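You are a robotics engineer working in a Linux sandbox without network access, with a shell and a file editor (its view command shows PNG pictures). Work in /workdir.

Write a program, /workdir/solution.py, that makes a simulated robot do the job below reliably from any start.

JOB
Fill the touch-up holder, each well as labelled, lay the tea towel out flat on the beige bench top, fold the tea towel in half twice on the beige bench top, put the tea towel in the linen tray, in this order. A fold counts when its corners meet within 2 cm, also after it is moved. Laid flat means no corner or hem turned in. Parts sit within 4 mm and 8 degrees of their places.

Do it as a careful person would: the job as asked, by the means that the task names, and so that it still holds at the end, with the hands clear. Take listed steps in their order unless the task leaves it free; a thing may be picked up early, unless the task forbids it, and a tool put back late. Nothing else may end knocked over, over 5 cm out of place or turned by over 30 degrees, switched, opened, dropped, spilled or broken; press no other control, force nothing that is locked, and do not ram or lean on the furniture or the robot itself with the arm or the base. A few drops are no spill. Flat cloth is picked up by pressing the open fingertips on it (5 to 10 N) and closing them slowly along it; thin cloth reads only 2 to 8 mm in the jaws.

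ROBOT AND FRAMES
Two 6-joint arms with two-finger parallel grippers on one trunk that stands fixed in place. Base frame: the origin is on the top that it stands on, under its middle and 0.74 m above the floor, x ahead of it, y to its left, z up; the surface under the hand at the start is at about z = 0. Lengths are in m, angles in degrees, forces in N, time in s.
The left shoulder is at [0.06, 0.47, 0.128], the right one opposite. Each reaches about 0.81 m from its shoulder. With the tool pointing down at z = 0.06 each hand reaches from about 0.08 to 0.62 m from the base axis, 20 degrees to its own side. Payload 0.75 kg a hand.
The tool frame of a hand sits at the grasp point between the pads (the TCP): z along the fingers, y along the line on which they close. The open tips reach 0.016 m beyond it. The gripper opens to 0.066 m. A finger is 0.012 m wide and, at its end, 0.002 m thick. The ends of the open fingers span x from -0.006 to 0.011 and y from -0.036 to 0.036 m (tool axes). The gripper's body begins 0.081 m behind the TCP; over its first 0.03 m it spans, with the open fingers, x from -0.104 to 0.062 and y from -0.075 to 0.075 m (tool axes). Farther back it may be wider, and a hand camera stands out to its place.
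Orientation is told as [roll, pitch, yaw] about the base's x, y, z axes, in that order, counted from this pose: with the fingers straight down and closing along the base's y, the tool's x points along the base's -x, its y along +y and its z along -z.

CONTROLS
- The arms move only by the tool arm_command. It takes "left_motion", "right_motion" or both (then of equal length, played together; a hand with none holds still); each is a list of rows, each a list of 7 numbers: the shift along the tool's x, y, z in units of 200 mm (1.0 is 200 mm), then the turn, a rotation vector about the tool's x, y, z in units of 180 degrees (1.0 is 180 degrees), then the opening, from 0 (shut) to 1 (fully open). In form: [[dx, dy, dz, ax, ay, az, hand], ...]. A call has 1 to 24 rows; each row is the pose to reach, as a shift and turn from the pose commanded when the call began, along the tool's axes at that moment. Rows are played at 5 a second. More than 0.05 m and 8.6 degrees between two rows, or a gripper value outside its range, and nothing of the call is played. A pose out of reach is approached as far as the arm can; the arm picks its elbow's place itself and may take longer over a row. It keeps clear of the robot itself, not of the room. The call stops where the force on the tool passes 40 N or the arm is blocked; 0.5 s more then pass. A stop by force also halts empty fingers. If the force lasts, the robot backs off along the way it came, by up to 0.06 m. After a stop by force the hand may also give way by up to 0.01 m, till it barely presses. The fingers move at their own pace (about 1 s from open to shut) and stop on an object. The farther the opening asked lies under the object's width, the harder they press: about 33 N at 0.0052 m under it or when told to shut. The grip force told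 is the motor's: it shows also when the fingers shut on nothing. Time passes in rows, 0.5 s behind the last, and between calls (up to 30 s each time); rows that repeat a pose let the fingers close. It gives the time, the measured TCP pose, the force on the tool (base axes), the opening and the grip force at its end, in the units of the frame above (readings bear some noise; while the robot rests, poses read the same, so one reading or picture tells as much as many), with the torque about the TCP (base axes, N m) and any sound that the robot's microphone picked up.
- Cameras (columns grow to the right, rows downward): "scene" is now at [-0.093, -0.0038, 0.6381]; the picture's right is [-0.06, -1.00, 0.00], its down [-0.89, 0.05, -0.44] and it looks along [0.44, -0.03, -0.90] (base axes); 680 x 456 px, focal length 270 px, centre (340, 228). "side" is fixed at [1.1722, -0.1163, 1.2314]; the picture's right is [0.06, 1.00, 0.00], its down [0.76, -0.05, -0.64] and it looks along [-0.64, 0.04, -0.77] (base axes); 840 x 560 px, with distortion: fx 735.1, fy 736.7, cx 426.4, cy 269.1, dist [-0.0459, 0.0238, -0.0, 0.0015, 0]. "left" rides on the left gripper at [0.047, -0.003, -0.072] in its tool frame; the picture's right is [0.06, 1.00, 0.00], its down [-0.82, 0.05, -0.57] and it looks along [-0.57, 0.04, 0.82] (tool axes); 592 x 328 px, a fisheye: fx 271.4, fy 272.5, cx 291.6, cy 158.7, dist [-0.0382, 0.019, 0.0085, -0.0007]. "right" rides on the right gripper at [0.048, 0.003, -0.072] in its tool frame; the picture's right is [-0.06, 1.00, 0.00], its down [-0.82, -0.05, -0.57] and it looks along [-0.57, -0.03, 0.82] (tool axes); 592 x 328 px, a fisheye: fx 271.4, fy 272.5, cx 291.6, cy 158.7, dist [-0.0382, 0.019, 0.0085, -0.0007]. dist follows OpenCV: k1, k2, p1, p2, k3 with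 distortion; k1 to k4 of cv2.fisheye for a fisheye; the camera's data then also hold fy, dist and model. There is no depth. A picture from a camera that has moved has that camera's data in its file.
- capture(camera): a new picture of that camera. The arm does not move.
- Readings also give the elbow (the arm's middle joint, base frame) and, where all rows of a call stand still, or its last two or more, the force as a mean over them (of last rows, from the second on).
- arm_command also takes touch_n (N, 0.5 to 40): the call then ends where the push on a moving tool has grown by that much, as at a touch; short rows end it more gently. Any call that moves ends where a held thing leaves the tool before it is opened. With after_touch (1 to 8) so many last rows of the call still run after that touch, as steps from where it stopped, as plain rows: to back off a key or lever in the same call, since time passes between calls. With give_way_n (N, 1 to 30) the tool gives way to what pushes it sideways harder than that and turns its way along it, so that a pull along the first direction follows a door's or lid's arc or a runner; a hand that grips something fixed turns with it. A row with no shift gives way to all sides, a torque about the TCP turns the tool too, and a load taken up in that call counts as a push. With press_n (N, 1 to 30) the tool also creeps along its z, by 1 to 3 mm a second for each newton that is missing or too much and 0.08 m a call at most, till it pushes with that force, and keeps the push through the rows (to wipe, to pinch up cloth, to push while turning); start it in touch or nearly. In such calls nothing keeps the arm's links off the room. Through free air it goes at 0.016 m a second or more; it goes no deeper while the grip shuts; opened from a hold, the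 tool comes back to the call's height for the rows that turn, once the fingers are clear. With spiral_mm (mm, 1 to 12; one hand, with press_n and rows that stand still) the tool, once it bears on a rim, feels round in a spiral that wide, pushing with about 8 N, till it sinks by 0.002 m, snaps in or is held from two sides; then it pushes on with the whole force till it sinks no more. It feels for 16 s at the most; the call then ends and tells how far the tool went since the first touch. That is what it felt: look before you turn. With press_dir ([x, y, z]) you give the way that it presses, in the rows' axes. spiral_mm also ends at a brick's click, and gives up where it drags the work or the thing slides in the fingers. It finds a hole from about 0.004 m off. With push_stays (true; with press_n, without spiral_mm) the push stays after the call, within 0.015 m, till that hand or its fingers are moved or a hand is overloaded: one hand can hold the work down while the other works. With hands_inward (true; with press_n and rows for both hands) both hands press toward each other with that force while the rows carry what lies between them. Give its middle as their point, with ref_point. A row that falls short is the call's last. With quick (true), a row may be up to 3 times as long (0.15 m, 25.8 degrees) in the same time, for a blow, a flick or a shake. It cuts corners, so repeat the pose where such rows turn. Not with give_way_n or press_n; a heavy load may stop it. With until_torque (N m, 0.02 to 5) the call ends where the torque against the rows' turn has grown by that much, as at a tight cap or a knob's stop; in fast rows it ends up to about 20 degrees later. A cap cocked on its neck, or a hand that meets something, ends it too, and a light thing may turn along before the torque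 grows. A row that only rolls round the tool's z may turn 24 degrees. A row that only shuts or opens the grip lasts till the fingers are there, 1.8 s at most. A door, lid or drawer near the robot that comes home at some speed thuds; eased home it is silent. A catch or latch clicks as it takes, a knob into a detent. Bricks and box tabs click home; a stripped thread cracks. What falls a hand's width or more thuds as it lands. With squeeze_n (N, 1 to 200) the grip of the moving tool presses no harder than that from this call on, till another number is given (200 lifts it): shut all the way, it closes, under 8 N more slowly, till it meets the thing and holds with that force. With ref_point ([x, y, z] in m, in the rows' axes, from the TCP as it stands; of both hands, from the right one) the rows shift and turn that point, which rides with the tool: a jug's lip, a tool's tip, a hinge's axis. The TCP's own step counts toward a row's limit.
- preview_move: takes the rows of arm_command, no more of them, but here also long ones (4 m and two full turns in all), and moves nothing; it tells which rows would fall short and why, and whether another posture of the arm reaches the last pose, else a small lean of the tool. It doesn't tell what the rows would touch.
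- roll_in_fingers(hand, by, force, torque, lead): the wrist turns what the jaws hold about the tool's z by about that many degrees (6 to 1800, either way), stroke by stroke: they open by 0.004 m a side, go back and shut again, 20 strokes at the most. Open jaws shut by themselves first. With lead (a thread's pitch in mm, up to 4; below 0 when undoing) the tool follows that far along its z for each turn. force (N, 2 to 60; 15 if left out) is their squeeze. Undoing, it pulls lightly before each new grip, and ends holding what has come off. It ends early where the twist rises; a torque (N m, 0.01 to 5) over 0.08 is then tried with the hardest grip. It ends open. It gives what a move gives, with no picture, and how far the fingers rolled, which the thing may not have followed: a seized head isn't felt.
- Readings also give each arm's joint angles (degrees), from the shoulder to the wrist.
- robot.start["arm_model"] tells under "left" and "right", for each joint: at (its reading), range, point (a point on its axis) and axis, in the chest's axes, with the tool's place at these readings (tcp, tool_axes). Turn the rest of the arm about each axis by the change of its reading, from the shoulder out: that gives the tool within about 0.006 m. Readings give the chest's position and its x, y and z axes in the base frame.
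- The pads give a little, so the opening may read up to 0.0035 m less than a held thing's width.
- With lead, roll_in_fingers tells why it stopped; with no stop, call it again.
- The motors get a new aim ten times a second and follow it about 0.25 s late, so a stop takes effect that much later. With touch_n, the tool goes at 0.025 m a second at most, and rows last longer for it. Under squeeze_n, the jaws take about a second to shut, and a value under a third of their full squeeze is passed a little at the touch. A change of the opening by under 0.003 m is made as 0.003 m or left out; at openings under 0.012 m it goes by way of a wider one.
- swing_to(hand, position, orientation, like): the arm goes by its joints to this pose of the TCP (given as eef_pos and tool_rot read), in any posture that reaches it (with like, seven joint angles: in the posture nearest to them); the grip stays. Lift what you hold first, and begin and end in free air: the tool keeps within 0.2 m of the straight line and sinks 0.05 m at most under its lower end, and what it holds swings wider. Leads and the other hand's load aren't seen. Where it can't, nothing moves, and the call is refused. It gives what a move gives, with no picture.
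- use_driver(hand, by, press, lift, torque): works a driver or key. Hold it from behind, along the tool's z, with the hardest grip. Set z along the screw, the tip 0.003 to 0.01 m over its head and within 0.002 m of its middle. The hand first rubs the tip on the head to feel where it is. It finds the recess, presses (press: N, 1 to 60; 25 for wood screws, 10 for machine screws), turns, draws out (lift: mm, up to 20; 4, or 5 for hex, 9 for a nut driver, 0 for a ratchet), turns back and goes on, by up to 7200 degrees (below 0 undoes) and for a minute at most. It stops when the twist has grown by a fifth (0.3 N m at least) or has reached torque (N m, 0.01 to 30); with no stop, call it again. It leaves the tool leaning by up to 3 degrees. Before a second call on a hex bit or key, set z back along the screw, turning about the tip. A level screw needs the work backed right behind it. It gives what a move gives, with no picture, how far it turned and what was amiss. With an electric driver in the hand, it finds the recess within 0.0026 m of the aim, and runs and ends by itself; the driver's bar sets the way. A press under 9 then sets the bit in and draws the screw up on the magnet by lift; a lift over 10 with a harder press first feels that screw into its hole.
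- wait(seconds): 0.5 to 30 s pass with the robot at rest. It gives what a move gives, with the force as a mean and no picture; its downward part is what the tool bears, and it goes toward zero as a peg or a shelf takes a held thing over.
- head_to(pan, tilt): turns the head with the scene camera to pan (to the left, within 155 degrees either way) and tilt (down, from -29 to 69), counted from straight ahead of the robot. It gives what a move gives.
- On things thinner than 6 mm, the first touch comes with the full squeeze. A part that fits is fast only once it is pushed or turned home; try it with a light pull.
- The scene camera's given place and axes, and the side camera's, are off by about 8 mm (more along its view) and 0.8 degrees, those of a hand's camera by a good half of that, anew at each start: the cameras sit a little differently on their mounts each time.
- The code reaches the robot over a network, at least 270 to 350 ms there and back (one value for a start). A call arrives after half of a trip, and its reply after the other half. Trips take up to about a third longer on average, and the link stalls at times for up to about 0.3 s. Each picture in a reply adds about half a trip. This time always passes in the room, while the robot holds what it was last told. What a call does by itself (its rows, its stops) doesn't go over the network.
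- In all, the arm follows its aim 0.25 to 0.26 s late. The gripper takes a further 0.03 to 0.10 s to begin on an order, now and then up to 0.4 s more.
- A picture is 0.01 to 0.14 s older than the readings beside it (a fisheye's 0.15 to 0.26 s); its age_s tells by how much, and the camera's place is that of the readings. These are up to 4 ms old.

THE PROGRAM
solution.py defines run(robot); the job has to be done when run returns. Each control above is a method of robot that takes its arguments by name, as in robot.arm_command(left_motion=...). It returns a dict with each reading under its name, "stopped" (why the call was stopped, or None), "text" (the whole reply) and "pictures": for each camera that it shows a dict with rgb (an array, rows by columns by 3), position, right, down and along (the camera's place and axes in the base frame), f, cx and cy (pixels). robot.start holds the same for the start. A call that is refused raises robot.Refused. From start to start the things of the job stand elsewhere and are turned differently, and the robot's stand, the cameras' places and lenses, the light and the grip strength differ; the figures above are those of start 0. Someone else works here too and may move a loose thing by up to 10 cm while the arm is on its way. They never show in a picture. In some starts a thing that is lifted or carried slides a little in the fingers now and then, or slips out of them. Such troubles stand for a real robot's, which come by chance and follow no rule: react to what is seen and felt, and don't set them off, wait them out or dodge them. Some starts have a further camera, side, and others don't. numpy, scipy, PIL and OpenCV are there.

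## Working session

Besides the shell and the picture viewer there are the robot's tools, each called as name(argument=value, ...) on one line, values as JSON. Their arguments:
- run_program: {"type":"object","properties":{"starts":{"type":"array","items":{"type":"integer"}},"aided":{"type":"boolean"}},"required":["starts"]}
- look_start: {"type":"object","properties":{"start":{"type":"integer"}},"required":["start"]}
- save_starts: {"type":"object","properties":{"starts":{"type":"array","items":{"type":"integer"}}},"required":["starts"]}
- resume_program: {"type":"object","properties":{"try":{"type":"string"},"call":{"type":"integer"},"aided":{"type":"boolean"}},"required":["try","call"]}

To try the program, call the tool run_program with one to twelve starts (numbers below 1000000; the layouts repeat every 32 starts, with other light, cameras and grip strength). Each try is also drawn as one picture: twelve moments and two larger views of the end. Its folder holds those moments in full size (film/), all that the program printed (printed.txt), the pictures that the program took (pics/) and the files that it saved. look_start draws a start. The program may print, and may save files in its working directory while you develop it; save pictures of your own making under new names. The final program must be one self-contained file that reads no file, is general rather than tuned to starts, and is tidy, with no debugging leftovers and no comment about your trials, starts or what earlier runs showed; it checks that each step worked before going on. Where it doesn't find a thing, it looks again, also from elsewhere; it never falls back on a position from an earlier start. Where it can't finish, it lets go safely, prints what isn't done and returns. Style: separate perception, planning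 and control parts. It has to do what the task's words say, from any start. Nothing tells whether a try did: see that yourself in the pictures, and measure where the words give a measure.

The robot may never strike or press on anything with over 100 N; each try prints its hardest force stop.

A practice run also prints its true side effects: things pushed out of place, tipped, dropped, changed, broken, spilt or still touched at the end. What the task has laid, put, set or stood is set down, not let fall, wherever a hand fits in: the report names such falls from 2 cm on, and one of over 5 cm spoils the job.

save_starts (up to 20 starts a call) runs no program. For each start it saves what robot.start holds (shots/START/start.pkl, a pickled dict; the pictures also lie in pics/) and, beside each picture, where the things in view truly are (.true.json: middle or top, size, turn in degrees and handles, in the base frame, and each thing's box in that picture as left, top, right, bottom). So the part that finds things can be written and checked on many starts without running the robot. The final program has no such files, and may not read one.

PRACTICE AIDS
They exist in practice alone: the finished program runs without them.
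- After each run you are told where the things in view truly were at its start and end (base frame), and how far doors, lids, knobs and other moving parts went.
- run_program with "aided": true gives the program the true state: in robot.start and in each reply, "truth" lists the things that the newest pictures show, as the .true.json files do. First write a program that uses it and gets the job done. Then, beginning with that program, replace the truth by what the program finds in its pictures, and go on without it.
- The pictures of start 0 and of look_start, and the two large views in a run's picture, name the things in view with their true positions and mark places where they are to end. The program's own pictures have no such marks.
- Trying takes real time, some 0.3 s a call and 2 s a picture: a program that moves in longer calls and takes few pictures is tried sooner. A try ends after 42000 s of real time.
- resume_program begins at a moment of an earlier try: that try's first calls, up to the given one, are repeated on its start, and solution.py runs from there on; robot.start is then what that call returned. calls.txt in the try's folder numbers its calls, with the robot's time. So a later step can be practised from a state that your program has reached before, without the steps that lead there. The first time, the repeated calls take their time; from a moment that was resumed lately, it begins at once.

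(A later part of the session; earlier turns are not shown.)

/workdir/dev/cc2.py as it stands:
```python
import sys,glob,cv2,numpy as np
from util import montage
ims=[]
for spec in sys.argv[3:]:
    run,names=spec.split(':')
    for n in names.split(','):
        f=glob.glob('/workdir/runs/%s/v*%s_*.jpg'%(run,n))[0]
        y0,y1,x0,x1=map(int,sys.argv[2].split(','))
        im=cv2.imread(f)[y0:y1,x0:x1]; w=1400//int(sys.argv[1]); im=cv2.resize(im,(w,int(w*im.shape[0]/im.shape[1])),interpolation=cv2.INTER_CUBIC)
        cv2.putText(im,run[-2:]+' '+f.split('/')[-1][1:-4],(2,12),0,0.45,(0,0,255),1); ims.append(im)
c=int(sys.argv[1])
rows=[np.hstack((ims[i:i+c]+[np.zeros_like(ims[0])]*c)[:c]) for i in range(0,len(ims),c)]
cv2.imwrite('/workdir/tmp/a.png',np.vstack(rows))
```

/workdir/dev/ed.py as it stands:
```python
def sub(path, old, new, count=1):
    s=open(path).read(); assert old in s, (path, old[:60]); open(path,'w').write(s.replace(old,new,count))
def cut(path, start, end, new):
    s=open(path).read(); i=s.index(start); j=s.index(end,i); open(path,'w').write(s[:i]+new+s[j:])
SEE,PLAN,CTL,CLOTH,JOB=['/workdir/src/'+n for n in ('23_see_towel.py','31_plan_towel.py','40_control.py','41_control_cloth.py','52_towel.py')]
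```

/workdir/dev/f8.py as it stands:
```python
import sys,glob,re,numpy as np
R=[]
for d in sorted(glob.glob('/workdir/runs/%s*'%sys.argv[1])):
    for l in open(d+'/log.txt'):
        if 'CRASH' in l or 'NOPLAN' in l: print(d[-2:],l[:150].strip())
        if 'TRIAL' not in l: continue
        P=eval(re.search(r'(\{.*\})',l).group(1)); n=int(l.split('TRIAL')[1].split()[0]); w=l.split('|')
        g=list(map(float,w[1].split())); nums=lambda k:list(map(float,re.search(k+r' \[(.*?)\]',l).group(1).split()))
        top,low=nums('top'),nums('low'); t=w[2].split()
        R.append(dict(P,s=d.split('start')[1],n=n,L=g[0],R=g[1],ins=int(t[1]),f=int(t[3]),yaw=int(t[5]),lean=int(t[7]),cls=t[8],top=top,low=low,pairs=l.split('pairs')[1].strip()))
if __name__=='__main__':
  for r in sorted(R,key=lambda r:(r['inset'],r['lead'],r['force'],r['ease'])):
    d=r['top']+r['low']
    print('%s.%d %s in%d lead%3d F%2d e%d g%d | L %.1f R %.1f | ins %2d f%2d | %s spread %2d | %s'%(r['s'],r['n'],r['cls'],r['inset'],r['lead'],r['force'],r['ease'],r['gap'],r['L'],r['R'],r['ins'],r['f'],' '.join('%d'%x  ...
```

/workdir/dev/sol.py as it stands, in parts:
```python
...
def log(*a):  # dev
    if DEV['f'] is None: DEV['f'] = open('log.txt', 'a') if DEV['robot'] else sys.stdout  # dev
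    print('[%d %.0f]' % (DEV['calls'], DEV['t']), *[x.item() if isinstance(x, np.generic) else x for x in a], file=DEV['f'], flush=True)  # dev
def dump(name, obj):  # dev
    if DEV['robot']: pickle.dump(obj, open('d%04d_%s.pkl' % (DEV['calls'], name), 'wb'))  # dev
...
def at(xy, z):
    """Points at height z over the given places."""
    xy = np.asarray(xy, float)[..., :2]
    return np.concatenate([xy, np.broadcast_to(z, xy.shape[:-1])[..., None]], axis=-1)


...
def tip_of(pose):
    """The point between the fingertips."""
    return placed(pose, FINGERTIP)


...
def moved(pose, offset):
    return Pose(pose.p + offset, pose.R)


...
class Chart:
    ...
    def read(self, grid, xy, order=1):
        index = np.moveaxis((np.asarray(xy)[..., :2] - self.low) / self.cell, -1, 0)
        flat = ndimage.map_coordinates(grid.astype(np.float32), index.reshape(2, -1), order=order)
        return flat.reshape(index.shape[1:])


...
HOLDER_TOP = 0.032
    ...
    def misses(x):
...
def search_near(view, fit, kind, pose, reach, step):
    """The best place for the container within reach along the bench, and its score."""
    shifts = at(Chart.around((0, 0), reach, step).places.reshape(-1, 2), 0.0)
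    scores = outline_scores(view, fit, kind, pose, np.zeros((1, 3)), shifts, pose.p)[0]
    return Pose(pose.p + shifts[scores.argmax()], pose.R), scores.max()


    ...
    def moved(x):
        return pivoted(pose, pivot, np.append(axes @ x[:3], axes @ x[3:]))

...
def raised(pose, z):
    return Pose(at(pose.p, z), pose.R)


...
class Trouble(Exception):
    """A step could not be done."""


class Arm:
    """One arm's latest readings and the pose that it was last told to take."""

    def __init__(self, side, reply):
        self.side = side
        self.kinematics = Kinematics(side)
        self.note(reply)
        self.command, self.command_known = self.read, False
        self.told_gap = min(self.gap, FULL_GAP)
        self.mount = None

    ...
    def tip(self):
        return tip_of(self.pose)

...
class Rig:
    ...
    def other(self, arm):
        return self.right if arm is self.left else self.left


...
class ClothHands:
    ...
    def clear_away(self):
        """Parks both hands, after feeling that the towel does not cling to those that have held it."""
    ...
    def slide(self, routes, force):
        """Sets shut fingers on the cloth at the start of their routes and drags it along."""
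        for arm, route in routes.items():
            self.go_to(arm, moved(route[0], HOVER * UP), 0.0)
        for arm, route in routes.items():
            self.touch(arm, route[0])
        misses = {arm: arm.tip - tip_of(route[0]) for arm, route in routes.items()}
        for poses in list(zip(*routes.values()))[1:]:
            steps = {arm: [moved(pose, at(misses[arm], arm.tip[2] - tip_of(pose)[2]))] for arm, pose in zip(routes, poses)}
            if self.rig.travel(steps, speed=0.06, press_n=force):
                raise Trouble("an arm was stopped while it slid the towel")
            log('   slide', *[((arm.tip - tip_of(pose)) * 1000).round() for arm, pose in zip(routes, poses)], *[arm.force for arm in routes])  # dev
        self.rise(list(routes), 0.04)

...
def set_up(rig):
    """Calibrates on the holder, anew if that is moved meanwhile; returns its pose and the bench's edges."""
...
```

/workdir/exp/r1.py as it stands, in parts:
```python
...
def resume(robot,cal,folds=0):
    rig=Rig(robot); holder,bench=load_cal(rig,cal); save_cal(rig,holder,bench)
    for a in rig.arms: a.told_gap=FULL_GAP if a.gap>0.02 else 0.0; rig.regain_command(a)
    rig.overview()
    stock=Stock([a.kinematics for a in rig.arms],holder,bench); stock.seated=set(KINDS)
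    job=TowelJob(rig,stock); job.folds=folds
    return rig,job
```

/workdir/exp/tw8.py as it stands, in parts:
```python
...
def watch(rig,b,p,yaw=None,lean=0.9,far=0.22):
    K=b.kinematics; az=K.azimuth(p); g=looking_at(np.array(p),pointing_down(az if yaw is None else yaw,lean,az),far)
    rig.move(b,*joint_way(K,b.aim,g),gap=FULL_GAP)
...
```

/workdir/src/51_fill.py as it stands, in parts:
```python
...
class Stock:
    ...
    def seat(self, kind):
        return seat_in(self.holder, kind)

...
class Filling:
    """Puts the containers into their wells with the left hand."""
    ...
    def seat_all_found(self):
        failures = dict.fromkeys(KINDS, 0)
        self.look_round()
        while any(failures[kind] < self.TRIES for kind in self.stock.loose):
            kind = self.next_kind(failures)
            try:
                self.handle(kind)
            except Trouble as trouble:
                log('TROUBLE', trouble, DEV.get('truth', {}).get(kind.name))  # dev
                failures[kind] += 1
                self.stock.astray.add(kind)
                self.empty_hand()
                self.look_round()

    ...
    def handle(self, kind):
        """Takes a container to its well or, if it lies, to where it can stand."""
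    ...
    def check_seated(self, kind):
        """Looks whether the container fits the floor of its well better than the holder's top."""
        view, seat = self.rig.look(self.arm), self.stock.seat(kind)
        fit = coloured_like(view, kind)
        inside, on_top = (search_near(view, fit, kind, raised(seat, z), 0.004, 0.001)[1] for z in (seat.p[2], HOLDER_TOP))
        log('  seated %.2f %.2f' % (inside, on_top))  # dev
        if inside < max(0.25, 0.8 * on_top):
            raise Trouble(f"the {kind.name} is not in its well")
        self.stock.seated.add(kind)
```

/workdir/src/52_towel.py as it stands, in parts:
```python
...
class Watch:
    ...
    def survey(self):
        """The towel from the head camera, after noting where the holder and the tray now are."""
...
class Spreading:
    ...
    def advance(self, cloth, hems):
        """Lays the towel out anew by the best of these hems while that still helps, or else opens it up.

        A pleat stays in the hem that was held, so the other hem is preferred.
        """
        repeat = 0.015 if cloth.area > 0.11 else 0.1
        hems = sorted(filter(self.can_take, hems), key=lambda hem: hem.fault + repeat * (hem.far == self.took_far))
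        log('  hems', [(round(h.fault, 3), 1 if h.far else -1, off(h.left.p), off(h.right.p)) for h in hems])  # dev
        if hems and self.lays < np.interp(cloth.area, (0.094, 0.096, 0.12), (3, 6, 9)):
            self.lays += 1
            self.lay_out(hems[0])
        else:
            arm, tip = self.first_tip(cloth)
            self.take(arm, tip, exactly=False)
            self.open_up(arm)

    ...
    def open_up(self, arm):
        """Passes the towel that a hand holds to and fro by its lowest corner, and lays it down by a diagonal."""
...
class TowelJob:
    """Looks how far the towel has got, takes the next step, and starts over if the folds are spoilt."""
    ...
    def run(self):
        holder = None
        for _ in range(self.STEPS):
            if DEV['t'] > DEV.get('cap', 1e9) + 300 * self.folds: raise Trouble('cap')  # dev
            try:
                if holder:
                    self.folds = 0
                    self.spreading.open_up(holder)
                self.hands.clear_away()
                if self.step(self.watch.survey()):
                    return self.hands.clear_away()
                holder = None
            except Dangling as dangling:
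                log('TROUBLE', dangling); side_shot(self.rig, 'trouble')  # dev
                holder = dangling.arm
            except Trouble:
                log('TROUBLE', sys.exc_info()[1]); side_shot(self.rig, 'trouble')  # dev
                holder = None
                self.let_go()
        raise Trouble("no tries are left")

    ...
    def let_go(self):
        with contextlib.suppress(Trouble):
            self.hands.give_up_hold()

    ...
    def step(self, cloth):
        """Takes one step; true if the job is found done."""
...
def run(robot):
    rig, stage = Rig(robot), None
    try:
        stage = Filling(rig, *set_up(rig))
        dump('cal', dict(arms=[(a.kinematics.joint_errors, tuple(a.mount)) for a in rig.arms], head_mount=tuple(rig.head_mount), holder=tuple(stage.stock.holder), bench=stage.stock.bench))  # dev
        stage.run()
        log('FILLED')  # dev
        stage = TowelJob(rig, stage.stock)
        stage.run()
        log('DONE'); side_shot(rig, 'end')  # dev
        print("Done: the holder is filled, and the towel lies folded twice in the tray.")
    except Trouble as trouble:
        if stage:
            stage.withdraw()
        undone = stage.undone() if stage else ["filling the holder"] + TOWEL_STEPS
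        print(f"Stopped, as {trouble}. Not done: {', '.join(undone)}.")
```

```bash
cd /workdir/dev; cat ed.py; python3 - <<'E'
from ed import *
FILL='/workdir/src/51_fill.py'
sub(CLOTH,"""            steps = {arm: [moved(pose, at(misses[arm], arm.tip[2] - tip_of(pose)[2]))] for arm, pose in zip(routes, poses)}
""","""            steps = {arm: [moved(pose, at(misses[arm], arm.tip[2] - tip_of(pose)[2]))]
                     for arm, pose in zip(routes, poses)}
""")
sub(FILL,"""        inside, on_top = (search_near(view, fit, kind, raised(seat, z), 0.004, 0.001)[1] for z in (seat.p[2], HOLDER_TOP))
""","""        inside, on_top = (search_near(view, fit, kind, raised(seat, z), 0.004, 0.001)[1]
                          for z in (seat.p[2], HOLDER_TOP))
""")
sub(CTL,'''    """A step could not be done."""

''','''    """A step could not be done."""


@contextlib.contextmanager
def reckoning():
    """Turns a fit or a plan that breaks down on an unforeseen picture into trouble like any other."""
    try:
        yield
    except (ArithmeticError, AttributeError, LookupError, StopIteration, TypeError, ValueError, cv2.error) as error:
        import traceback; log('CRASH', traceback.format_exc())  # dev
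        raise Trouble(f"what was seen could not be worked out ({error})") from error

''')
sub(FILL,"""            try:
                self.handle(kind)
""","""            try:
                with reckoning():
                    self.handle(kind)
""")
sub(FILL,"with contextlib.suppress(Trouble):","with contextlib.suppress(Trouble), reckoning():")
sub(JOB,"""                if holder:
                    self.folds = 0
                    self.spreading.open_up(holder)
                self.hands.clear_away()
                if self.step(self.watch.survey()):
                    return self.hands.clear_away()
                holder = None
""","""                with reckoning():
                    if holder:
                        self.folds = 0
                        self.spreading.open_up(holder)
                    self.hands.clear_away()
                    if self.step(self.watch.survey()):
                        return self.hands.clear_away()
                holder = None
""")
s=open(JOB).read().replace("with contextlib.suppress(Trouble):","with contextlib.suppress(Trouble), reckoning():"); open(JOB,'w').write(s)
cut(JOB,"        stage = Filling(rig, *set_up(rig))\n","        log('DONE')","""        with reckoning():
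            stage = Filling(rig, *set_up(rig))
            dump('cal', dict(arms=[(a.kinematics.joint_errors, tuple(a.mount)) for a in rig.arms], head_mount=tuple(rig.head_mount), holder=tuple(stage.stock.holder), bench=stage.stock.bench))  # dev
            stage.run()
            log('FILLED')  # dev
            stage = TowelJob(rig, stage.stock)
            stage.run()
""")
sub(JOB,"self.lays < np.interp(cloth.area, (0.094, 0.096, 0.12), (3, 6, 9))","self.lays < (9 if cloth.area > 0.115 else 6 if cloth.area > 0.095 else 3)")
E
tail -25 ../src/52_towel.py | cut -c1-130; cd ..; cat > exp/x9.py <<'E'
exec(open('/workdir/exp/r1.py').read())
import glob,traceback
def run(robot):
    try:
        rig,job=resume(robot,glob.glob('/workdir/runs/089_start57/*cal.pkl')[0],1)
        for k in range(6):
            job.hands.clear_away() if k else None
            try:
                if job.step(job.watch.survey()) or job.folds==0: break
            except Trouble as t: log('TROUBLE',t); job.let_go()
    except Exception: log('CRASH',traceback.format_exc())
E
python3 build.py dev exp/x9.py
```

```text
def sub(path, old, new, count=1):
    s=open(path).read(); assert old in s, (path, old[:60]); open(path,'w').write(s.replace(old,new,count))
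def cut(path, start, end, new):
    s=open(path).read(); i=s.index(start); j=s.index(end,i); open(path,'w').write(s[:i]+new+s[j:])
SEE,PLAN,CTL,CLOTH,JOB=['/workdir/src/'+n for n in ('23_see_towel.py','31_plan_towel.py','40_control.py','41_control_cloth.py','52_towel.py')]
            self.folds = 0
        elif in_tray:
            return True
        else:
            self.folding.put_in_tray(slab)
        return False


def run(robot):
    rig, stage = Rig(robot), None
    try:
        with reckoning():
            stage = Filling(rig, *set_up(rig))
            dump('cal', dict(arms=[(a.kinematics.joint_errors, tuple(a.mount)) for a in rig.arms], head_mount=tuple(rig.head_mount
            stage.run()
            log('FILLED')  # dev
            stage = TowelJob(rig, stage.stock)
            stage.run()
        log('DONE'); side_shot(rig, 'end')  # dev
        print("Done: the holder is filled, and the towel lies folded twice in the tray.")
    except Trouble as trouble:
        if stage:
            stage.withdraw()
        undone = stage.undone() if stage else ["filling the holder"] + TOWEL_STEPS
        print(f"Stopped, as {trouble}. Not done: {', '.join(undone)}.")
built dev 3315 lines
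```

resume_program(try="089_start57", call=495, aided=true)

```text
start 57: the program ran to its end; ended at 1159 s after 138 calls; force stops 0; side effects: none; picture: runs/100_start57/film.png
truly, at the start (base frame, m): cleaner bottle middle [0.229, 0.003, 0.053], turned -155.0 degrees; swab tube middle [0.187, 0.341, 0.043], turned 61.0 degrees; cavity paint pot middle [0.213, 0.203, 0.03], turned -113.0 degrees; primer pot middle [0.072, 0.094, 0.03], turned 124.0 degrees; thinner bottle middle [0.241, 0.087, 0.04], turned 11.0 degrees; polish jar middle [0.106, 0.016, 0.028], turned 103.0 degrees; grease pot middle [0.089, 0.256, 0.028], turned 150.0 degrees; brush tube middle [0.074, 0.32, 0.043], turned -172.0 degrees; sanding paste pot middle [0.33, 0.254, 0.028], turned -92.0 degrees; tea towel middle [0.437, -0.105, 0.022], its own corners [[0.431, -0.142, 0.001], [0.332, -0.193, 0.015], [0.477, -0.003, 0.001], [0.537, -0.145, 0.001]], 22% lying open; beige bench top top [0.26, -0.12, 0.0], turned 90.0 degrees; tray top [0.41, -0.515, 0.004], turned 90.0 degrees; touch-up holder middle [0.475, 0.22, 0.016], turned 90.0 degrees; linen tray middle [0.41, -0.515, 0.015], turned 90.0 degrees
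truly, at the end (base frame, m): cleaner bottle middle [0.409, 0.161, 0.059], turned -126.0 degrees; swab tube middle [0.409, 0.221, 0.049], turned 73.0 degrees; cavity paint pot middle [0.409, 0.28, 0.036], turned -81.0 degrees; primer pot middle [0.471, 0.159, 0.036], turned 176.0 degrees; thinner bottle middle [0.47, 0.22, 0.046], turned 26.0 degrees; polish jar middle [0.472, 0.279, 0.034], turned 113.0 degrees; grease pot middle [0.532, 0.16, 0.034], turned -140.0 degrees; brush tube middle [0.531, 0.219, 0.049], turned -111.0 degrees; sanding paste pot middle [0.532, 0.278, 0.034], turned -75.0 degrees; tea towel middle [0.451, -0.032, 0.004], its own corners [[0.538, 0.055, 0.006], [0.554, 0.039, 0.005], [0.556, 0.035, 0.004], [0.547, 0.037, 0.001]], 27% lying open; beige bench top top [0.26, -0.12, 0.0], turned 90.0 degrees; tray top [0.41, -0.515, 0.004], turned 90.0 degrees; steel parts dish middle [0.12, 0.71, 0.191], turned 90.0 degrees; touch-up holder middle [0.476, 0.22, 0.016], turned 90.0 degrees
```

```bash
cd /workdir; grep -v -E "lay \[|level|ease|slide|survey |holder search|tray \[" runs/100_start57/log.txt | cut -c1-210; ls runs/100_start57 | grep jpg | tr '\n' ' '
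```

```text
[4 910]   holder fit [-7.  -8.1 -2.3] [-0.    0.09 -0.35] fits 19 of 103 hold 4.0
[4 910] STEP folds 1 TRUE [[534, -39, 6], [537, -37, 1], [127, 41, 1], [129, 35, 4]] 01 6 32 7 03 412 12 417 02 415 13 414 open 0.51 top 0.011
[4 910]   head size [444. 156.] shortfall 14 area 0.064 [ 0.3176 -0.0704] lane -0.133
[6 916] strip TRUE [[534, -39, 6], [537, -37, 1], [127, 41, 1], [129, 35, 4]] 01 6 32 7 03 412 12 417 02 415 13 414 open 0.51 top 0.011
[6 916]   size [428. 151.] shortfall 13 turn -9.7 [ 0.3172 -0.0672]
[6 916]    fold plan 54 22 [ 0.375 -0.037] [array([  25., -100.]), array([   5., -100.])] room [0.031, 0.101] [0.02, 0.071] margin [0.07, 0.25]
[9 924]   line left [3.8 4.4]
[10 924]   line right [ 7.7 -2.6]
[10 924]   CENTRE beside line 1.9 gap 0.054
[11 924]   line left [3.8 4.9]
[13 930]    stopped: stopped in row 1 (left hand): the force on the tool changed by as much as was asked; the commanded pose now lies on the row's line, as far along as the tool got
[16 933]   ASTRIDE left 6.7 want 1.9 by joints [7.2 6.9]
[23 942]   ASTRIDE left -0.0 want 1.9 by joints [-2.2  1.9]
[24 942]   line right [ 8.6 -2.7]
[26 947]    stopped: stopped in row 1 (right hand): the force on the tool changed by as much as was asked; the commanded pose now lies on the row's line, as far along as the tool got
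[29 950]   ASTRIDE right -0.5 want -1.9 by joints [-0.3  2.5]
[42 977] pinched TRUE [[517, -44, 6], [520, -42, 1], [142, 42, 1], [143, 36, 4]] 01 6 32 7 03 382 12 387 02 385 13 385 open 0.47 top 0.026
[42 977]   SHUT [0.0026, 0.0029] dist [193. 196. 192. 189.]
[46 986] TROUBLE the fold's line was not pinched evenly and through all layers
[50 992]   CLING [0.0, 0.0]
[53 1000]   holder fit [-6.9 -7.  -1.5] [-0.04  0.09  0.26] fits 21 of 103 hold 5.0
[53 1000] STEP folds 1 TRUE [[529, -52, 7], [531, -50, 1], [137, 45, 1], [138, 38, 4]] 01 7 32 8 03 401 12 405 02 404 13 403 open 0.49 top 0.018
[53 1000]   head size [428. 154.] shortfall 12 area 0.063 [ 0.3162 -0.0737] lane -0.133
[57 1014]    stopped: stopped in row 1 (left hand): the force on the tool changed by as much as was asked; the commanded pose now lies on the row's line, as far along as the tool got
[59 1018]    stopped: stopped in row 1 (right hand): the force on the tool changed by as much as was asked; the commanded pose now lies on the row's line, as far along as the tool got
[66 1033]   holder fit [-6.8 -7.4 -0.9] [-0.05  0.1   0.23] fits 21 of 103 hold 5.0
[66 1033] STEP folds 1 TRUE [[538, -34, 6], [541, -32, 1], [127, 42, 1], [128, 35, 4]] 01 6 32 8 03 416 12 421 02 418 13 418 open 0.51 top 0.012
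[66 1033]   head size [445. 156.] shortfall 12 area 0.065 [ 0.3196 -0.0677] lane -0.133
[68 1039] strip TRUE [[538, -34, 6], [541, -32, 1], [127, 42, 1], [128, 35, 4]] 01 6 32 8 03 416 12 421 02 418 13 418 open 0.51 top 0.012
[68 1039]   size [430. 151.] shortfall 12 turn -8.9 [ 0.3198 -0.0644]
[68 1039]    fold plan 54 22 [ 0.375 -0.037] [array([ 25., -99.]), array([  5., -99.])] room [0.031, 0.101] [0.019, 0.071] margin [0.07, 0.25]
[71 1046]   line left [-0.2 14.5]
[72 1046]   line right [ 8.5 -1.9]
[72 1046]   CENTRE beside line 4.4 gap 0.054
[73 1046]   line left [-0.2 14.5]
[75 1052]    stopped: stopped in row 1 (left hand): the force on the tool changed by as much as was asked; the commanded pose now lies on the row's line, as far along as the tool got
[78 1055]   ASTRIDE left 8.0 want 3.0 by joints [6.  6.2]
[85 1065]   ASTRIDE left 1.0 want 3.0 by joints [-2.1  2.2]
[86 1065]   line right [ 8.3 -3.4]
[88 1070]    stopped: stopped in row 1 (right hand): the force on the tool changed by as much as was asked; the commanded pose now lies on the row's line, as far along as the tool got
[93 1076]   ASTRIDE right -4.5 want -3.0 by joints [-2.2  4.1]
[95 1085]    stopped: stopped in row 2 (left hand): the held thing left the tool; the commanded pose is now the measured one
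[105 1095] pinched TRUE [[506, -12, 6], [512, -16, 1], [141, 39, 1], [143, 32, 4]] 01 9 32 8 03 366 12 375 02 369 13 372 open 0.46 top 0.034
[105 1095]   SHUT [0.005, 0.0029] dist [183. 189. 191. 187.]
[113 1111]    pull [0.121 0.123 0.125] [ 3.8  7.8 12.3] 0.0046 0.0029
[114 1111] fold_hang TRUE [[471, 52, 46], [467, 38, 32], [467, 34, 28], [457, 36, 40]] 01 20 32 16 03 22 12 6 02 26 13 13 open 0.06 top 0.249
[114 1111]    tips [array([0.4558, 0.025 , 0.2304]), array([ 0.4532, -0.1001,  0.2293])] from left tip [187. 199. 203. 191.]
[116 1115] fold_out TRUE [[662, 47, 56], [660, 34, 42], [661, 32, 37], [644, 37, 46]] 01 19 32 20 03 23 12 5 02 24 13 17 open 0.07 top 0.249
[116 1115]    tips [array([0.6326, 0.0254, 0.236 ]), array([ 0.6317, -0.1004,  0.2333])]
[126 1130] fold_down TRUE [[542, 55, 6], [558, 38, 5], [559, 34, 4], [550, 37, 1]] 01 23 32 10 03 20 12 4 02 27 13 9 open 0.25 top 0.044
[133 1145]   CLING [0.0, 0.0]
[136 1152]   holder fit [-7.1 -8.5 -1.3] [-0.01  0.1  -0.17] fits 16 of 103 hold 4.0
[136 1152] STEP folds 2 TRUE [[538, 55, 6], [554, 39, 5], [556, 35, 4], [547, 37, 1]] 01 23 32 10 03 21 12 5 02 27 13 8 open 0.27 top 0.026
[136 1152]   head size [241. 169.] shortfall 23 area 0.036 [ 0.4573 -0.0326] lane -0.133
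[138 1158] packet TRUE [[538, 55, 6], [554, 39, 5], [556, 35, 4], [547, 37, 1]] 01 23 32 10 03 21 12 5 02 27 13 8 open 0.27 top 0.026
[138 1158]   size [227. 165.] shortfall 16 turn 7.3 [ 0.4481 -0.0327]
[138 1158] REJECT
v0004_survey.jpg v0006_strip.jpg v0009_line_left.jpg v0010_line_right.jpg v0011_line_left.jpg v0016_astride_left.jpg v0023_astride_left.jpg v0024_line_right.jpg v0029_astride_right.jpg v0040_p_shut_left.jpg v0041_p_shut_right.jpg v0042_pinched_side.jpg v0053_survey.jpg v0066_survey.jpg v0068_strip.jpg v0071_line_left.jpg v0072_line_right.jpg v0073_line_left.jpg v0078_astride_left.jpg v0085_astride_left.jpg v0086_line_right.jpg v0093_astride_right.jpg v0103_p_shut_left.jpg v0104_p_shut_right.jpg v0105_pinched_side.jpg v0114_fold_hang_side.jpg v0116_fold_out_side.jpg v0126_fold_down_side.jpg v0136_survey.jpg v0138_packet.jpg 
```

```bash
cd /workdir; cat exp/x8.py; cd dev; python3 f8.py 2>&1 | tail -90 | cut -c1-170
```

```text
exec(open('/workdir/exp/x7lib.py').read())
DEV.update(cap=1400)
class Done(BaseException): pass
def fold_again(job,rough):
    if abs(rough.along[0])<0.97: return job.folding.turn_strip(rough)
    rng=np.random.default_rng(int(DEV['t']*1000))
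    def levels(v):
        while True: yield from [v[i] for i in rng.permutation(len(v))]
    F=dict(gap=levels([50,54]),lead=levels([-12,-12,0,10]),inset=levels([12,12,42,60]),force=levels([7,14]),ease=levels([0,1,1]))
    trials(job,rough,({k:next(v) for k,v in F.items()} for _ in range(30)),1750)
    raise Done
TowelJob.fold_again=fold_again
_run=run
def run(robot):
    try: _run(robot)
    except Done: pass
    except Exception: log('CRASH',traceback.format_exc())
Traceback (most recent call last):
  File "/workdir/dev/f8.py", line 3, in <module>
    for d in sorted(glob.glob('/workdir/runs/%s*'%sys.argv[1])):
                                                  ~~~~~~~~^^^
IndexError: list index out of range
```

```bash
cd /workdir/dev; grep -E "level|ease|slide" ../runs/100_start57/log.txt | cut -c1-170; python3 cc2.py 2 100,328,150,450 100_start57:0040,0041,0103,0104
```

```text
[15 933]    level left 1.40/1.82/2 0.30/0.03/9 at [ 0.3387 -0.0178  0.0031]
[22 942]    level left 1.94/1.20/4 0.22/-0.12/9 at [ 0.3303 -0.0114  0.0027]
[28 950]    level right 0.34/1.17/14 0.05/0.14/5 at [ 0.3002 -0.1294  0.0026]
[31 960]    ease [330.2 -13.3   0.3] [ 298.  -132.9    0. ] [6.9, -0.6]
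[32 961]    ease [329.3 -12.8   0.3] [ 296.7 -135.     0. ] [6.2, -1.2]
[33 962]    ease [328.6 -11.7   0.4] [ 296.1 -135.6    0.9] [4.7, -1.6]
[34 964]    ease [327.7 -10.2   0.7] [ 295.6 -135.8    2.4] [1.1, -2.8]
[35 965]    ease [326.8  -8.9   0.8] [ 295.7 -135.6    2.9] [1.3, -3.4]
[36 966]    ease [326.5  -8.2   1.4] [ 296.  -135.3    3. ] [-1.5, -2.4]
[37 967]    ease [325.7  -7.    2. ] [ 296.1 -135.     3.4] [-1.6, -2.4]
[60 1020]    slide [-0.  3. -3.] [ 1. -1.  1.] [-0.4  7.   0.3] [-6.3 -7.1  3.1]
[77 1055]    level left 1.39/1.68/3 0.20/0.36/10 at [ 0.3351 -0.0228  0.0029]
[84 1065]    level left 2.10/1.76/5 0.38/0.07/8 at [ 0.3277 -0.0176  0.0031]
[92 1076]    level right 0.47/1.13/9 0.17/0.82/9 -0.31/-0.59/9 -0.22/0.36/12 at [ 0.3069 -0.1267  0.0026]
[95 1085]    ease [325.9 -19.8   1. ] [ 303.3 -129.9    0.3] [1.0, 0.9]
[96 1086]    ease [325.6 -19.    0.5] [ 301.7 -131.4    1.1] [1.1, -0.3]
[97 1087]    ease [325.4 -18.1   0.7] [ 301.5 -131.7    1.4] [1.0, -2.4]
[98 1088]    ease [324.7 -16.8   0.7] [ 300.9 -132.7    1.7] [-1.5, -2.3]
[99 1089]    ease [324.  -16.2   1.9] [ 300.  -133.2    3.8] [-2.2, -3.0]
[100 1090]    ease [323.3 -15.6   3.5] [ 300.1 -133.4    4.3] [-3.1, -3.2]
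```

```bash
cd /workdir; cat exp/x7lib.py; cd dev; python3 f8.py 098 2>&1 | cut -c1-150 | grep -E "start|inset.: 12| 12 " | head -70
```

```text
import glob,traceback
def cam(rig,arm,name): show(name+'_'+arm.side, rig.capture(arm.side).rgb)
def trial(job,slab,P,n):
    self=job.folding; rig=self.rig; L,R=arms=rig.arms; hands=self.hands; gap=P['gap']/1000
    ends=np.array([slab.place(0,1),slab.place(0,-1)]); inwards=unit(ends[::-1]-ends)
    opts=[list(pinch_poses(a.kinematics,hands.room,at(e+i/1000*w,0.001),left_of(inwards[0]),gap)) for a,e,i,w in zip(arms,ends,(P['inset'],11),inwards)]
    pairs=sorted(itertools.product(*opts),key=lambda p:p[0][0]+p[1][0]+0.3*(p[0][1].R[1,0]*P.get('cam',1)<0))
    poses=next(((l,r) for (_,l),(_,r) in pairs if apart(Hand(L.kinematics,l),Hand(R.kinematics,r))>0.018),None)
    if poses is None: return log('NOPLAN',P)
    def press(i):
        place = self.watch.line_at(arms[i], ends[i], inwards[i])+(1,-1)[i]*offset*left_of(inwards[i])
        self.press_astride(arms[i], moved(poses[i], at(place - ends[i], 0.0)), inwards[i], (1,-1)[i]*offset, (0.003,0.004)[i])
        return (arms[i].tip[:2]-place)@inwards[i]
    c0=corners(); offset=0.003*np.sign(c0[0,0]-c0[3,0])
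    if P.get('scoop'):
        hands.go_to(R, moved(poses[1], HOVER * UP), gap); press(1)
        sc=plan_scoop(L.kinematics,hands.room,ends[0],inwards[1])
        if sc is None: log('NOPLAN',P); return hands.rise([R],0.05)
        hands.go_to(L, moved(sc.before, HOVER * UP), SCOOP_GAP); hands.touch(L, sc.before)
        rig.grip([L], SCOOP_GAP, rows=3, press_n=P['force'], press_dir=L.down)
        shares = np.arange(1, 9) / 8
        for k in range(2):
            ahead = at(sc.under.p - L.pose.p, 0.0)*(0.7,1)[k]
            rig.play({L: [moved(L.command, s * ahead) for s in shares]}, {L: [SCOOP_GAP] * 8}, press_n=P['force'], press_dir=L.down); cam(rig,L,'p%d_s%d'%(n,k))
        rig.play({L: [moved(L.command, s * (sc.shut.p - sc.under.p)) for s in shares]}, {L: SCOOP_GAP * (1 - shares)}); rig.grip([L],0.0,rows=3)
        cam(rig,L,'p%d_0'%n); side_shot(rig,'scooped'); log('TRIAL',n,P,'| %.1f'%(L.gap*1000))
        hands.slip_off(L); hands.rise(arms,0.05); return
    for arm, pose in zip(arms, poses): hands.go_to(arm, moved(pose, HOVER * UP), gap)
    ins=press(0); press(1)
    if P['force']!=7: rig.grip(arms[:1],gap,rows=5,press_n=P['force'],press_dir=L.down,push_stays=True)
    c0=corners(); order=arms if P['lead']>=0 else arms[::-1]
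    hands.gather(order,P['force'],gap-0.032,abs(P['lead'])/1000); f=L.force[2]; cam(rig,L,'p%d_g'%n)
    if P['ease']: hands.shut_on_ridge(arms)
    else: hands.gather(order,P['force'])
    cam(rig,L,'p%d_0'%n); rig.capture('scene'); c=corners()
    top=[0,3] if DEV.setdefault('topA',c0[0,2]+c0[3,2]>c0[1,2]+c0[2,2]) else [1,2]; low=[1,2] if top==[0,3] else [0,3]
    d=length(c-L.tip)*1000
    log('TRIAL',n,P,'| %.1f %.1f'%(L.gap*1000,R.gap*1000),'| ins %.0f f %.0f yaw %.0f lean %.0f'%(ins*1000,f,np.degrees(yaw_of(L.pose.R)),np.degrees(np.arccos(-L.pose.R[2,2]))),'AB'[top[0]],'top',d[top].round(),'low',d[low].round(),'pairs %.0f %.0f was %.0f %.0f'%tuple(1000*length(x[a]-x[b]) for x in (c,c0) for a,b in ((0,1),(3,2))))
    if P['ease']:
        for a in arms: rig.home_in(a,moved(a.pose,-0.015*UP),touch_n=4)
    rig.grip(arms, 0.046, rows=10, press_n=5); hands.rise(arms,0.05)
def trials(job,rough,plist,until):
    n=0
    for P in plist:
      try:
        for k in range(2):
            if DEV['t']>until: return
            if n or k: job.folding.turn_strip(rough._replace(size=np.minimum(rough.size,[0.42,1])))
            cloth=job.watch.from_above(job.rig.left,rough,0.28,0.005); slab=rough=cloth.slab().facing(FORWARD)
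            show('strip', draw_cloth(cloth, slab=slab, marks=corners())); tell('strip'); log('  size', (slab.size * 1000).round(), 'shortfall %.0f' % (slab.shortfall * 1000))
            if slab.size[1]>0.2: return
            if slab.size[0]>0.42: break
        n+=1; trial(job,slab,P,n)
      except Trouble as t:
        log('TROUBLE',t); job.let_go(); n+=1
61.9 B in12 lead-12 F 7 e1 g50 | L 2.2 R 2.6 | ins 10 f10 | 200 187 216 189 spread 29 | 20 3 was 12 4
66.7 A in12 lead-12 F 7 e1 g54 | L 3.8 R 2.4 | ins 12 f10 | 186 175 197 183 spread 22 | 17 10 was 11 4
70.1 A in12 lead-12 F 7 e1 g54 | L 3.2 R 2.9 | ins 12 f10 | 189 192 194 194 spread  5 | 8 5 was 7 6
68.5 B in12 lead  0 F 7 e0 g54 | L 2.7 R 2.5 | ins 11 f10 | 158 204 168 217 spread 59 | 12 13 was 12 12
62.5 A in12 lead  0 F 7 e1 g54 | L 3.5 R 2.7 | ins 18 f10 | 195 194 201 189 spread 12 | 6 5 was 5 5
71.2 A in42 lead-12 F14 e1 g54 | L 3.6 R 3.4 | ins 48 f18 | 204 195 207 203 spread 12 | 5 8 was 5 8
```

View /workdir/tmp/a.png

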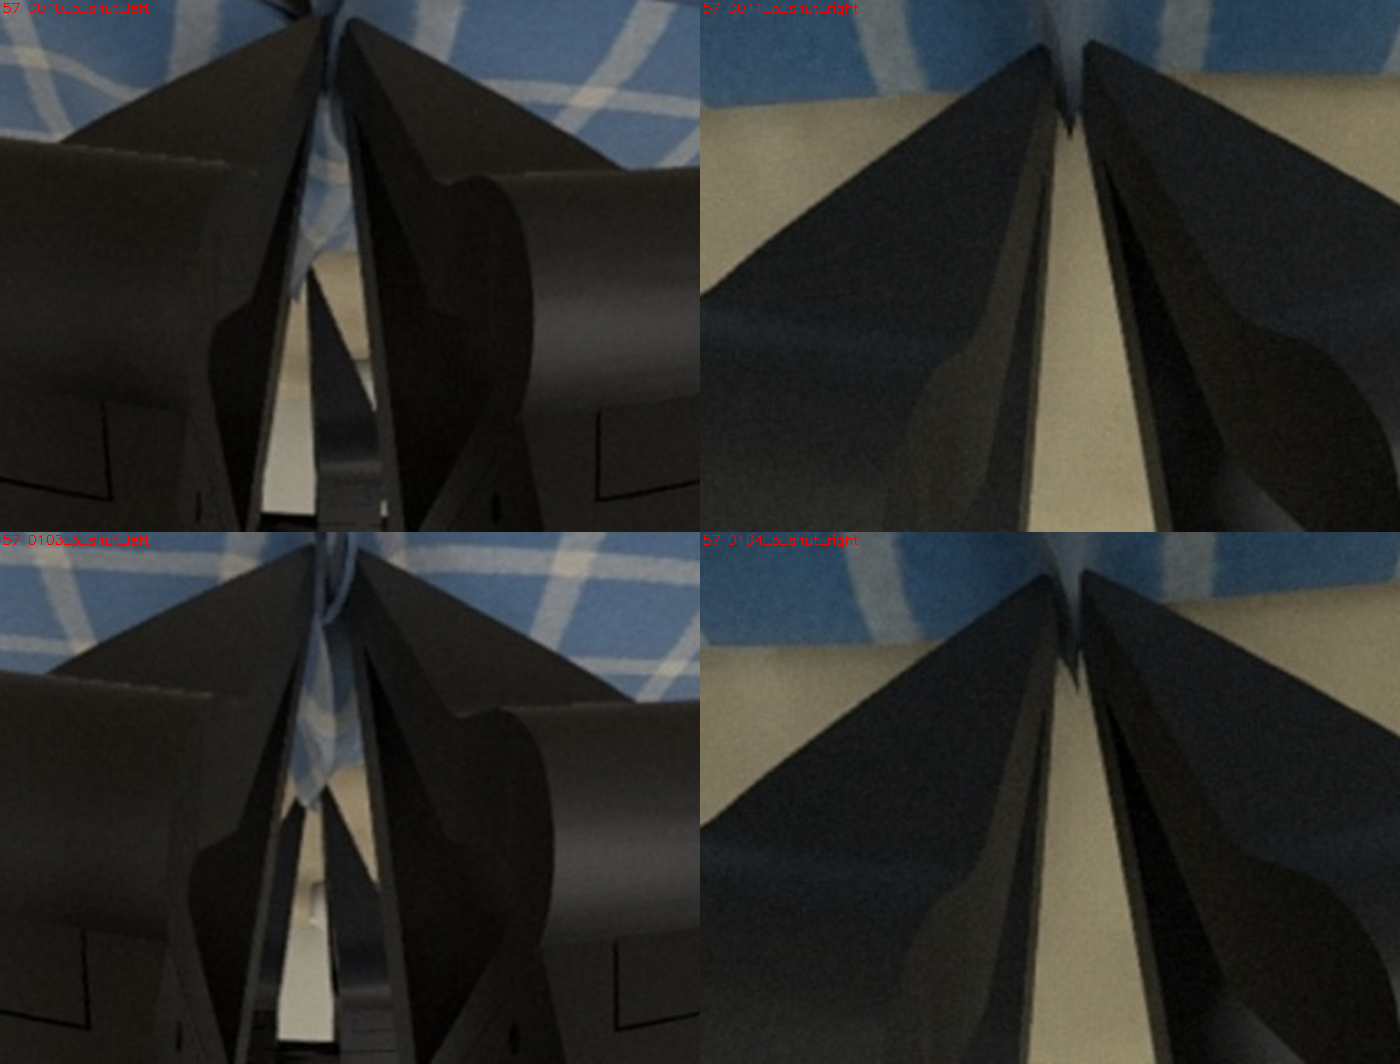

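```bash
cd /workdir/dev; grep -h "TRIAL" ../runs/098*/log.txt | grep "'inset': 12" | grep "'ease': 1" | sed -E "s/[{}']//g; s/inset: 12, //; s/, ease: 1//" | cut -c1-190; grep -h "fold plan" ../runs/08[7-9]*/log.txt ../runs/090*/log.txt | grep -E " (22|16|10) \[" | cut -c1-140 | head -20; python3 cc2.py 2 0,328,100,500 100_start57:0023,0040,0085,0103
```

```text
[563 1017] TRIAL 2 gap: 50, lead: -12, force: 7 | 3.5 2.6 | ins 14 f 10 yaw -90 lean 25 B top [197. 192.] low [203. 192.] pairs 8 2 was 8 3
[766 1374] TRIAL 6 gap: 50, lead: -12, force: 7 | 4.2 2.9 | ins 19 f 9 yaw -89 lean 29 B top [203. 181.] low [204. 190.] pairs 5 10 was 6 13
[939 1670] TRIAL 9 gap: 50, lead: -12, force: 7 | 2.2 2.6 | ins 10 f 10 yaw -90 lean 30 B top [200. 187.] low [216. 189.] pairs 20 3 was 12 4
[655 1157] TRIAL 2 gap: 54, lead: -12, force: 7 | 3.9 3.1 | ins 19 f 10 yaw -92 lean 30 A top [196. 196.] low [198. 193.] pairs 3 3 was 3 4
[803 1427] TRIAL 5 gap: 54, lead: 0, force: 7 | 3.5 2.7 | ins 18 f 10 yaw -89 lean 30 A top [195. 194.] low [201. 189.] pairs 6 5 was 5 5
[998 1776] TRIAL 9 gap: 50, lead: -12, force: 14 | 3.9 2.7 | ins 18 f 18 yaw -89 lean 31 A top [192. 196.] low [195. 192.] pairs 4 4 was 4 4
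[592 1007] TRIAL 2 gap: 50, lead: 0, force: 7 | 2.4 3.1 | ins 18 f 9 yaw -89 lean 29 A top [196. 189.] low [204. 189.] pairs 10 4 was 9 5
[655 1116] TRIAL 3 gap: 54, lead: -12, force: 7 | 5.1 2.4 | ins 11 f 10 yaw -89 lean 25 A top [195. 192.] low [201. 192.] pairs 8 4 was 9 4
[746 1286] TRIAL 5 gap: 54, lead: -12, force: 14 | 3.7 3.1 | ins 19 f 17 yaw -85 lean 29 A top [197. 193.] low [198. 194.] pairs 4 5 was 5 5
[837 1438] TRIAL 7 gap: 50, lead: 10, force: 7 | 4.1 3.1 | ins 18 f 9 yaw -94 lean 25 A top [198. 196.] low [200. 197.] pairs 4 5 was 4 5
[977 1675] TRIAL 10 gap: 54, lead: 0, force: 14 | 3.7 3.1 | ins 18 f 19 yaw -93 lean 30 A top [197. 191.] low [199. 193.] pairs 4 4 was 4 4
[686 1231] TRIAL 3 gap: 54, lead: -12, force: 14 | 5.1 3.0 | ins 14 f 17 yaw -89 lean 25 A top [202. 196.] low [201. 195.] pairs 2 4 was 2 5
[729 1309] TRIAL 4 gap: 50, lead: -12, force: 7 | 4.3 3.2 | ins 13 f 10 yaw -88 lean 29 A top [202. 191.] low [200. 189.] pairs 3 4 was 2 4
[781 1400] TRIAL 5 gap: 54, lead: -12, force: 7 | 5.1 2.7 | ins 13 f 9 yaw -90 lean 25 A top [200. 193.] low [199. 192.] pairs 2 4 was 2 4
[915 1623] TRIAL 7 gap: 54, lead: -12, force: 7 | 3.8 2.4 | ins 12 f 10 yaw -92 lean 25 A top [186. 175.] low [197. 183.] pairs 17 10 was 11 4
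[874 1610] TRIAL 4 gap: 54, lead: 10, force: 14 | 3.5 2.2 | ins 15 f 18 yaw -89 lean 30 B top [186. 174.] low [196. 186.] pairs 13 13 was 3 8
[716 1268] TRIAL 4 gap: 54, lead: 10, force: 7 | 4.5 3.0 | ins 17 f 10 yaw -88 lean 25 A top [199. 191.] low [201. 200.] pairs 3 11 was 3 11
[801 1416] TRIAL 6 gap: 54, lead: 10, force: 7 | 4.8 3.3 | ins 15 f 9 yaw -90 lean 25 A top [200. 190.] low [201. 200.] pairs 2 11 was 2 11
[623 1111] TRIAL 1 gap: 54, lead: -12, force: 7 | 3.2 2.9 | ins 12 f 10 yaw -95 lean 30 A top [189. 192.] low [194. 194.] pairs 8 5 was 7 6
[727 1292] TRIAL 3 gap: 54, lead: 10, force: 14 | 4.9 3.4 | ins 19 f 18 yaw -90 lean 30 A top [171. 197.] low [189. 200.] pairs 24 5 was 7 5
[1004 1785] TRIAL 9 gap: 54, lead: 10, force: 7 | 2.3 3.1 | ins 16 f 9 yaw -92 lean 25 A top [192. 201.] low [215. 197.] pairs 32 5 was 23 5
[853 1518] TRIAL 7 gap: 54, lead: 0, force: 14 | 2.6 3.4 | ins 11 f 17 yaw -89 lean 31 A top [108. 245.] low [150. 258.] pairs 67 13 was 19 10
[905 1615] TRIAL 8 gap: 50, lead: -12, force: 7 | 2.3 3.4 | ins 13 f 11 yaw -90 lean 20 A top [199. 193.] low [217. 195.] pairs 34 4 was 33 3
[1058 1858] TRIAL 10 gap: 54, lead: 10, force: 7 | 0.0 2.4 | ins 11 f 9 yaw -91 lean 25 A top [187. 203.] low [212. 206.] pairs 36 5 was 36 5
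[576 1050]    fold plan 54 22 [ 0.375 -0.015] [array([ 25., -94.]), array([ 10., -94.])] room [0.051, 0.098] [0.043, 0.067] margin [0.09, 0.
[647 1177]    fold plan 54 22 [ 0.375 -0.015] [array([15., 87.]), array([ 10., -93.])] room [0.025, 0.098] [0.016, 0.067] margin [0.07, 0.21
[513 912]    fold plan 54 22 [ 0.319 -0.015] [array([15., 82.]), array([  5., -98.])] room [0.067, 0.101] [0.049, 0.071] margin [0.12, 0.08]
[449 809]    fold plan 54 22 [ 0.375 -0.015] [array([ 20., -94.]), array([ 15., -94.])] room [0.058, 0.094] [0.052, 0.062] margin [0.14, 0.2
[615 1087]    fold plan 54 22 [ 0.327  -0.0393] [array([ 20., -95.]), array([ 15., -95.])] room [0.038, 0.094] [0.031, 0.062] margin [0.23, 
[651 1158]    fold plan 54 22 [ 0.375 -0.015] [array([ 20., -95.]), array([ 15., -95.])] room [0.059, 0.094] [0.052, 0.062] margin [0.14, 0.
[617 1107]    fold plan 54 22 [ 0.383 -0.015] [array([ 25., -95.]), array([ 10., -95.])] room [0.052, 0.098] [0.043, 0.067] margin [0.09, 0.
[683 1221]    fold plan 54 22 [ 0.383 -0.015] [array([ 25., -92.]), array([ 10., -92.])] room [0.052, 0.098] [0.043, 0.067] margin [0.09, 0.
[516 934]    fold plan 54 22 [ 0.327 -0.015] [array([10., 85.]), array([ 15., -95.])] room [0.036, 0.094] [0.032, 0.062] margin [0.12, 0.17]
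[502 934]    fold plan 54 22 [ 0.375 -0.015] [array([20., 82.]), array([ 10., -98.])] room [0.027, 0.098] [0.019, 0.067] margin [0.14, 0.19]
[582 1047]    fold plan 54 22 [ 0.375 -0.015] [array([20., 86.]), array([ 10., -94.])] room [0.022, 0.098] [0.015, 0.067] margin [0.13, 0.19
[547 987]    fold plan 54 22 [ 0.379 -0.015] [array([20., 87.]), array([ 10., -93.])] room [0.026, 0.098] [0.017, 0.067] margin [0.08, 0.14]
[687 1239]    fold plan 54 22 [ 0.379 -0.015] [array([20., 85.]), array([ 10., -95.])] room [0.025, 0.098] [0.016, 0.067] margin [0.09, 0.15
[505 915]    fold plan 54 22 [ 0.375 -0.015] [array([ 20., -97.]), array([ 15., -97.])] room [0.061, 0.094] [0.052, 0.062] margin [0.1, 0.25
[564 1049]    fold plan 54 22 [ 0.331 -0.043] [array([ 20., -95.]), array([ 15., -95.])] room [0.042, 0.094] [0.034, 0.062] margin [0.24, 0.
[498 913]    fold plan 60 22 [ 0.375  -0.0372] [array([  25., -100.]), array([  10., -100.])] room [0.035, 0.086] [0.026, 0.067] margin [0.1
[651 1165]    fold plan 54 22 [ 0.327 -0.015] [array([10., 85.]), array([ 15., -95.])] room [0.039, 0.094] [0.038, 0.062] margin [0.12, 0.17Traceback (most recent call last):
  File "/workdir/dev/cc2.py", line 12, in <module>
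    rows=[np.hstack((ims[i:i+c]+[np.zeros_like(ims[0])]*c)[:c]) for i in range(0,len(ims),c)]
          ~~~~~~~~~^^^^^^^^^^^^^^^^^^^^^^^^^^^^^^^^^^^^^^^^^^^^
    return _nx.concatenate(arrs, 1, dtype=dtype, casting=casting)
           ~~~~~~~~~~~~~~~^^^^^^^^^^^^^^^^^^^^^^^^^^^^^^^^^^^^^^^
ValueError: all the input array dimensions except for the concatenation axis must match exactly, but along dimension 0, the array at index 0 has size 1086 and the array at index 1 has size 574
```

```bash
cd /workdir/dev; ls ../runs/098_start64 | grep -E "p[23]_0"; ls ../runs/098_start70 | grep -E "p1_0"; ls ../runs/098_start61 | grep -E "p[29]_0"; python3 - <<'E'
import glob,cv2,numpy as np
fs=[glob.glob('/workdir/runs/'+p)[0] for p in ('100*/v0040*','100*/v0103*','098_start64/*p2_0_left*','098_start64/*p3_0_left*','098_start70/*p1_0_left*','098_start61/*p2_0_left*','098_start61/*p9_0_left*','098_start62/*p2_0_left*','098_start66/*p4_0_left*')]
ims=[]
for f in fs:
    im=cv2.imread(f)[20:200,200:380]; im=cv2.resize(im,(420,420),interpolation=cv2.INTER_CUBIC); im=(255*(im/255.)**0.7).astype(np.uint8)
    cv2.putText(im,f.split('runs/')[1][:-4],(2,14),0,0.5,(0,0,255),1); ims.append(im)
cv2.imwrite('/workdir/tmp/a.png',np.vstack([np.hstack(ims[i:i+3]) for i in (0,3,6)]))
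E
```

```text
v0591_p2_0_left.jpg
v0654_p3_0_left.jpg
v0622_p1_0_left.jpg
v0562_p2_0_left.jpg
v0938_p9_0_left.jpg
```

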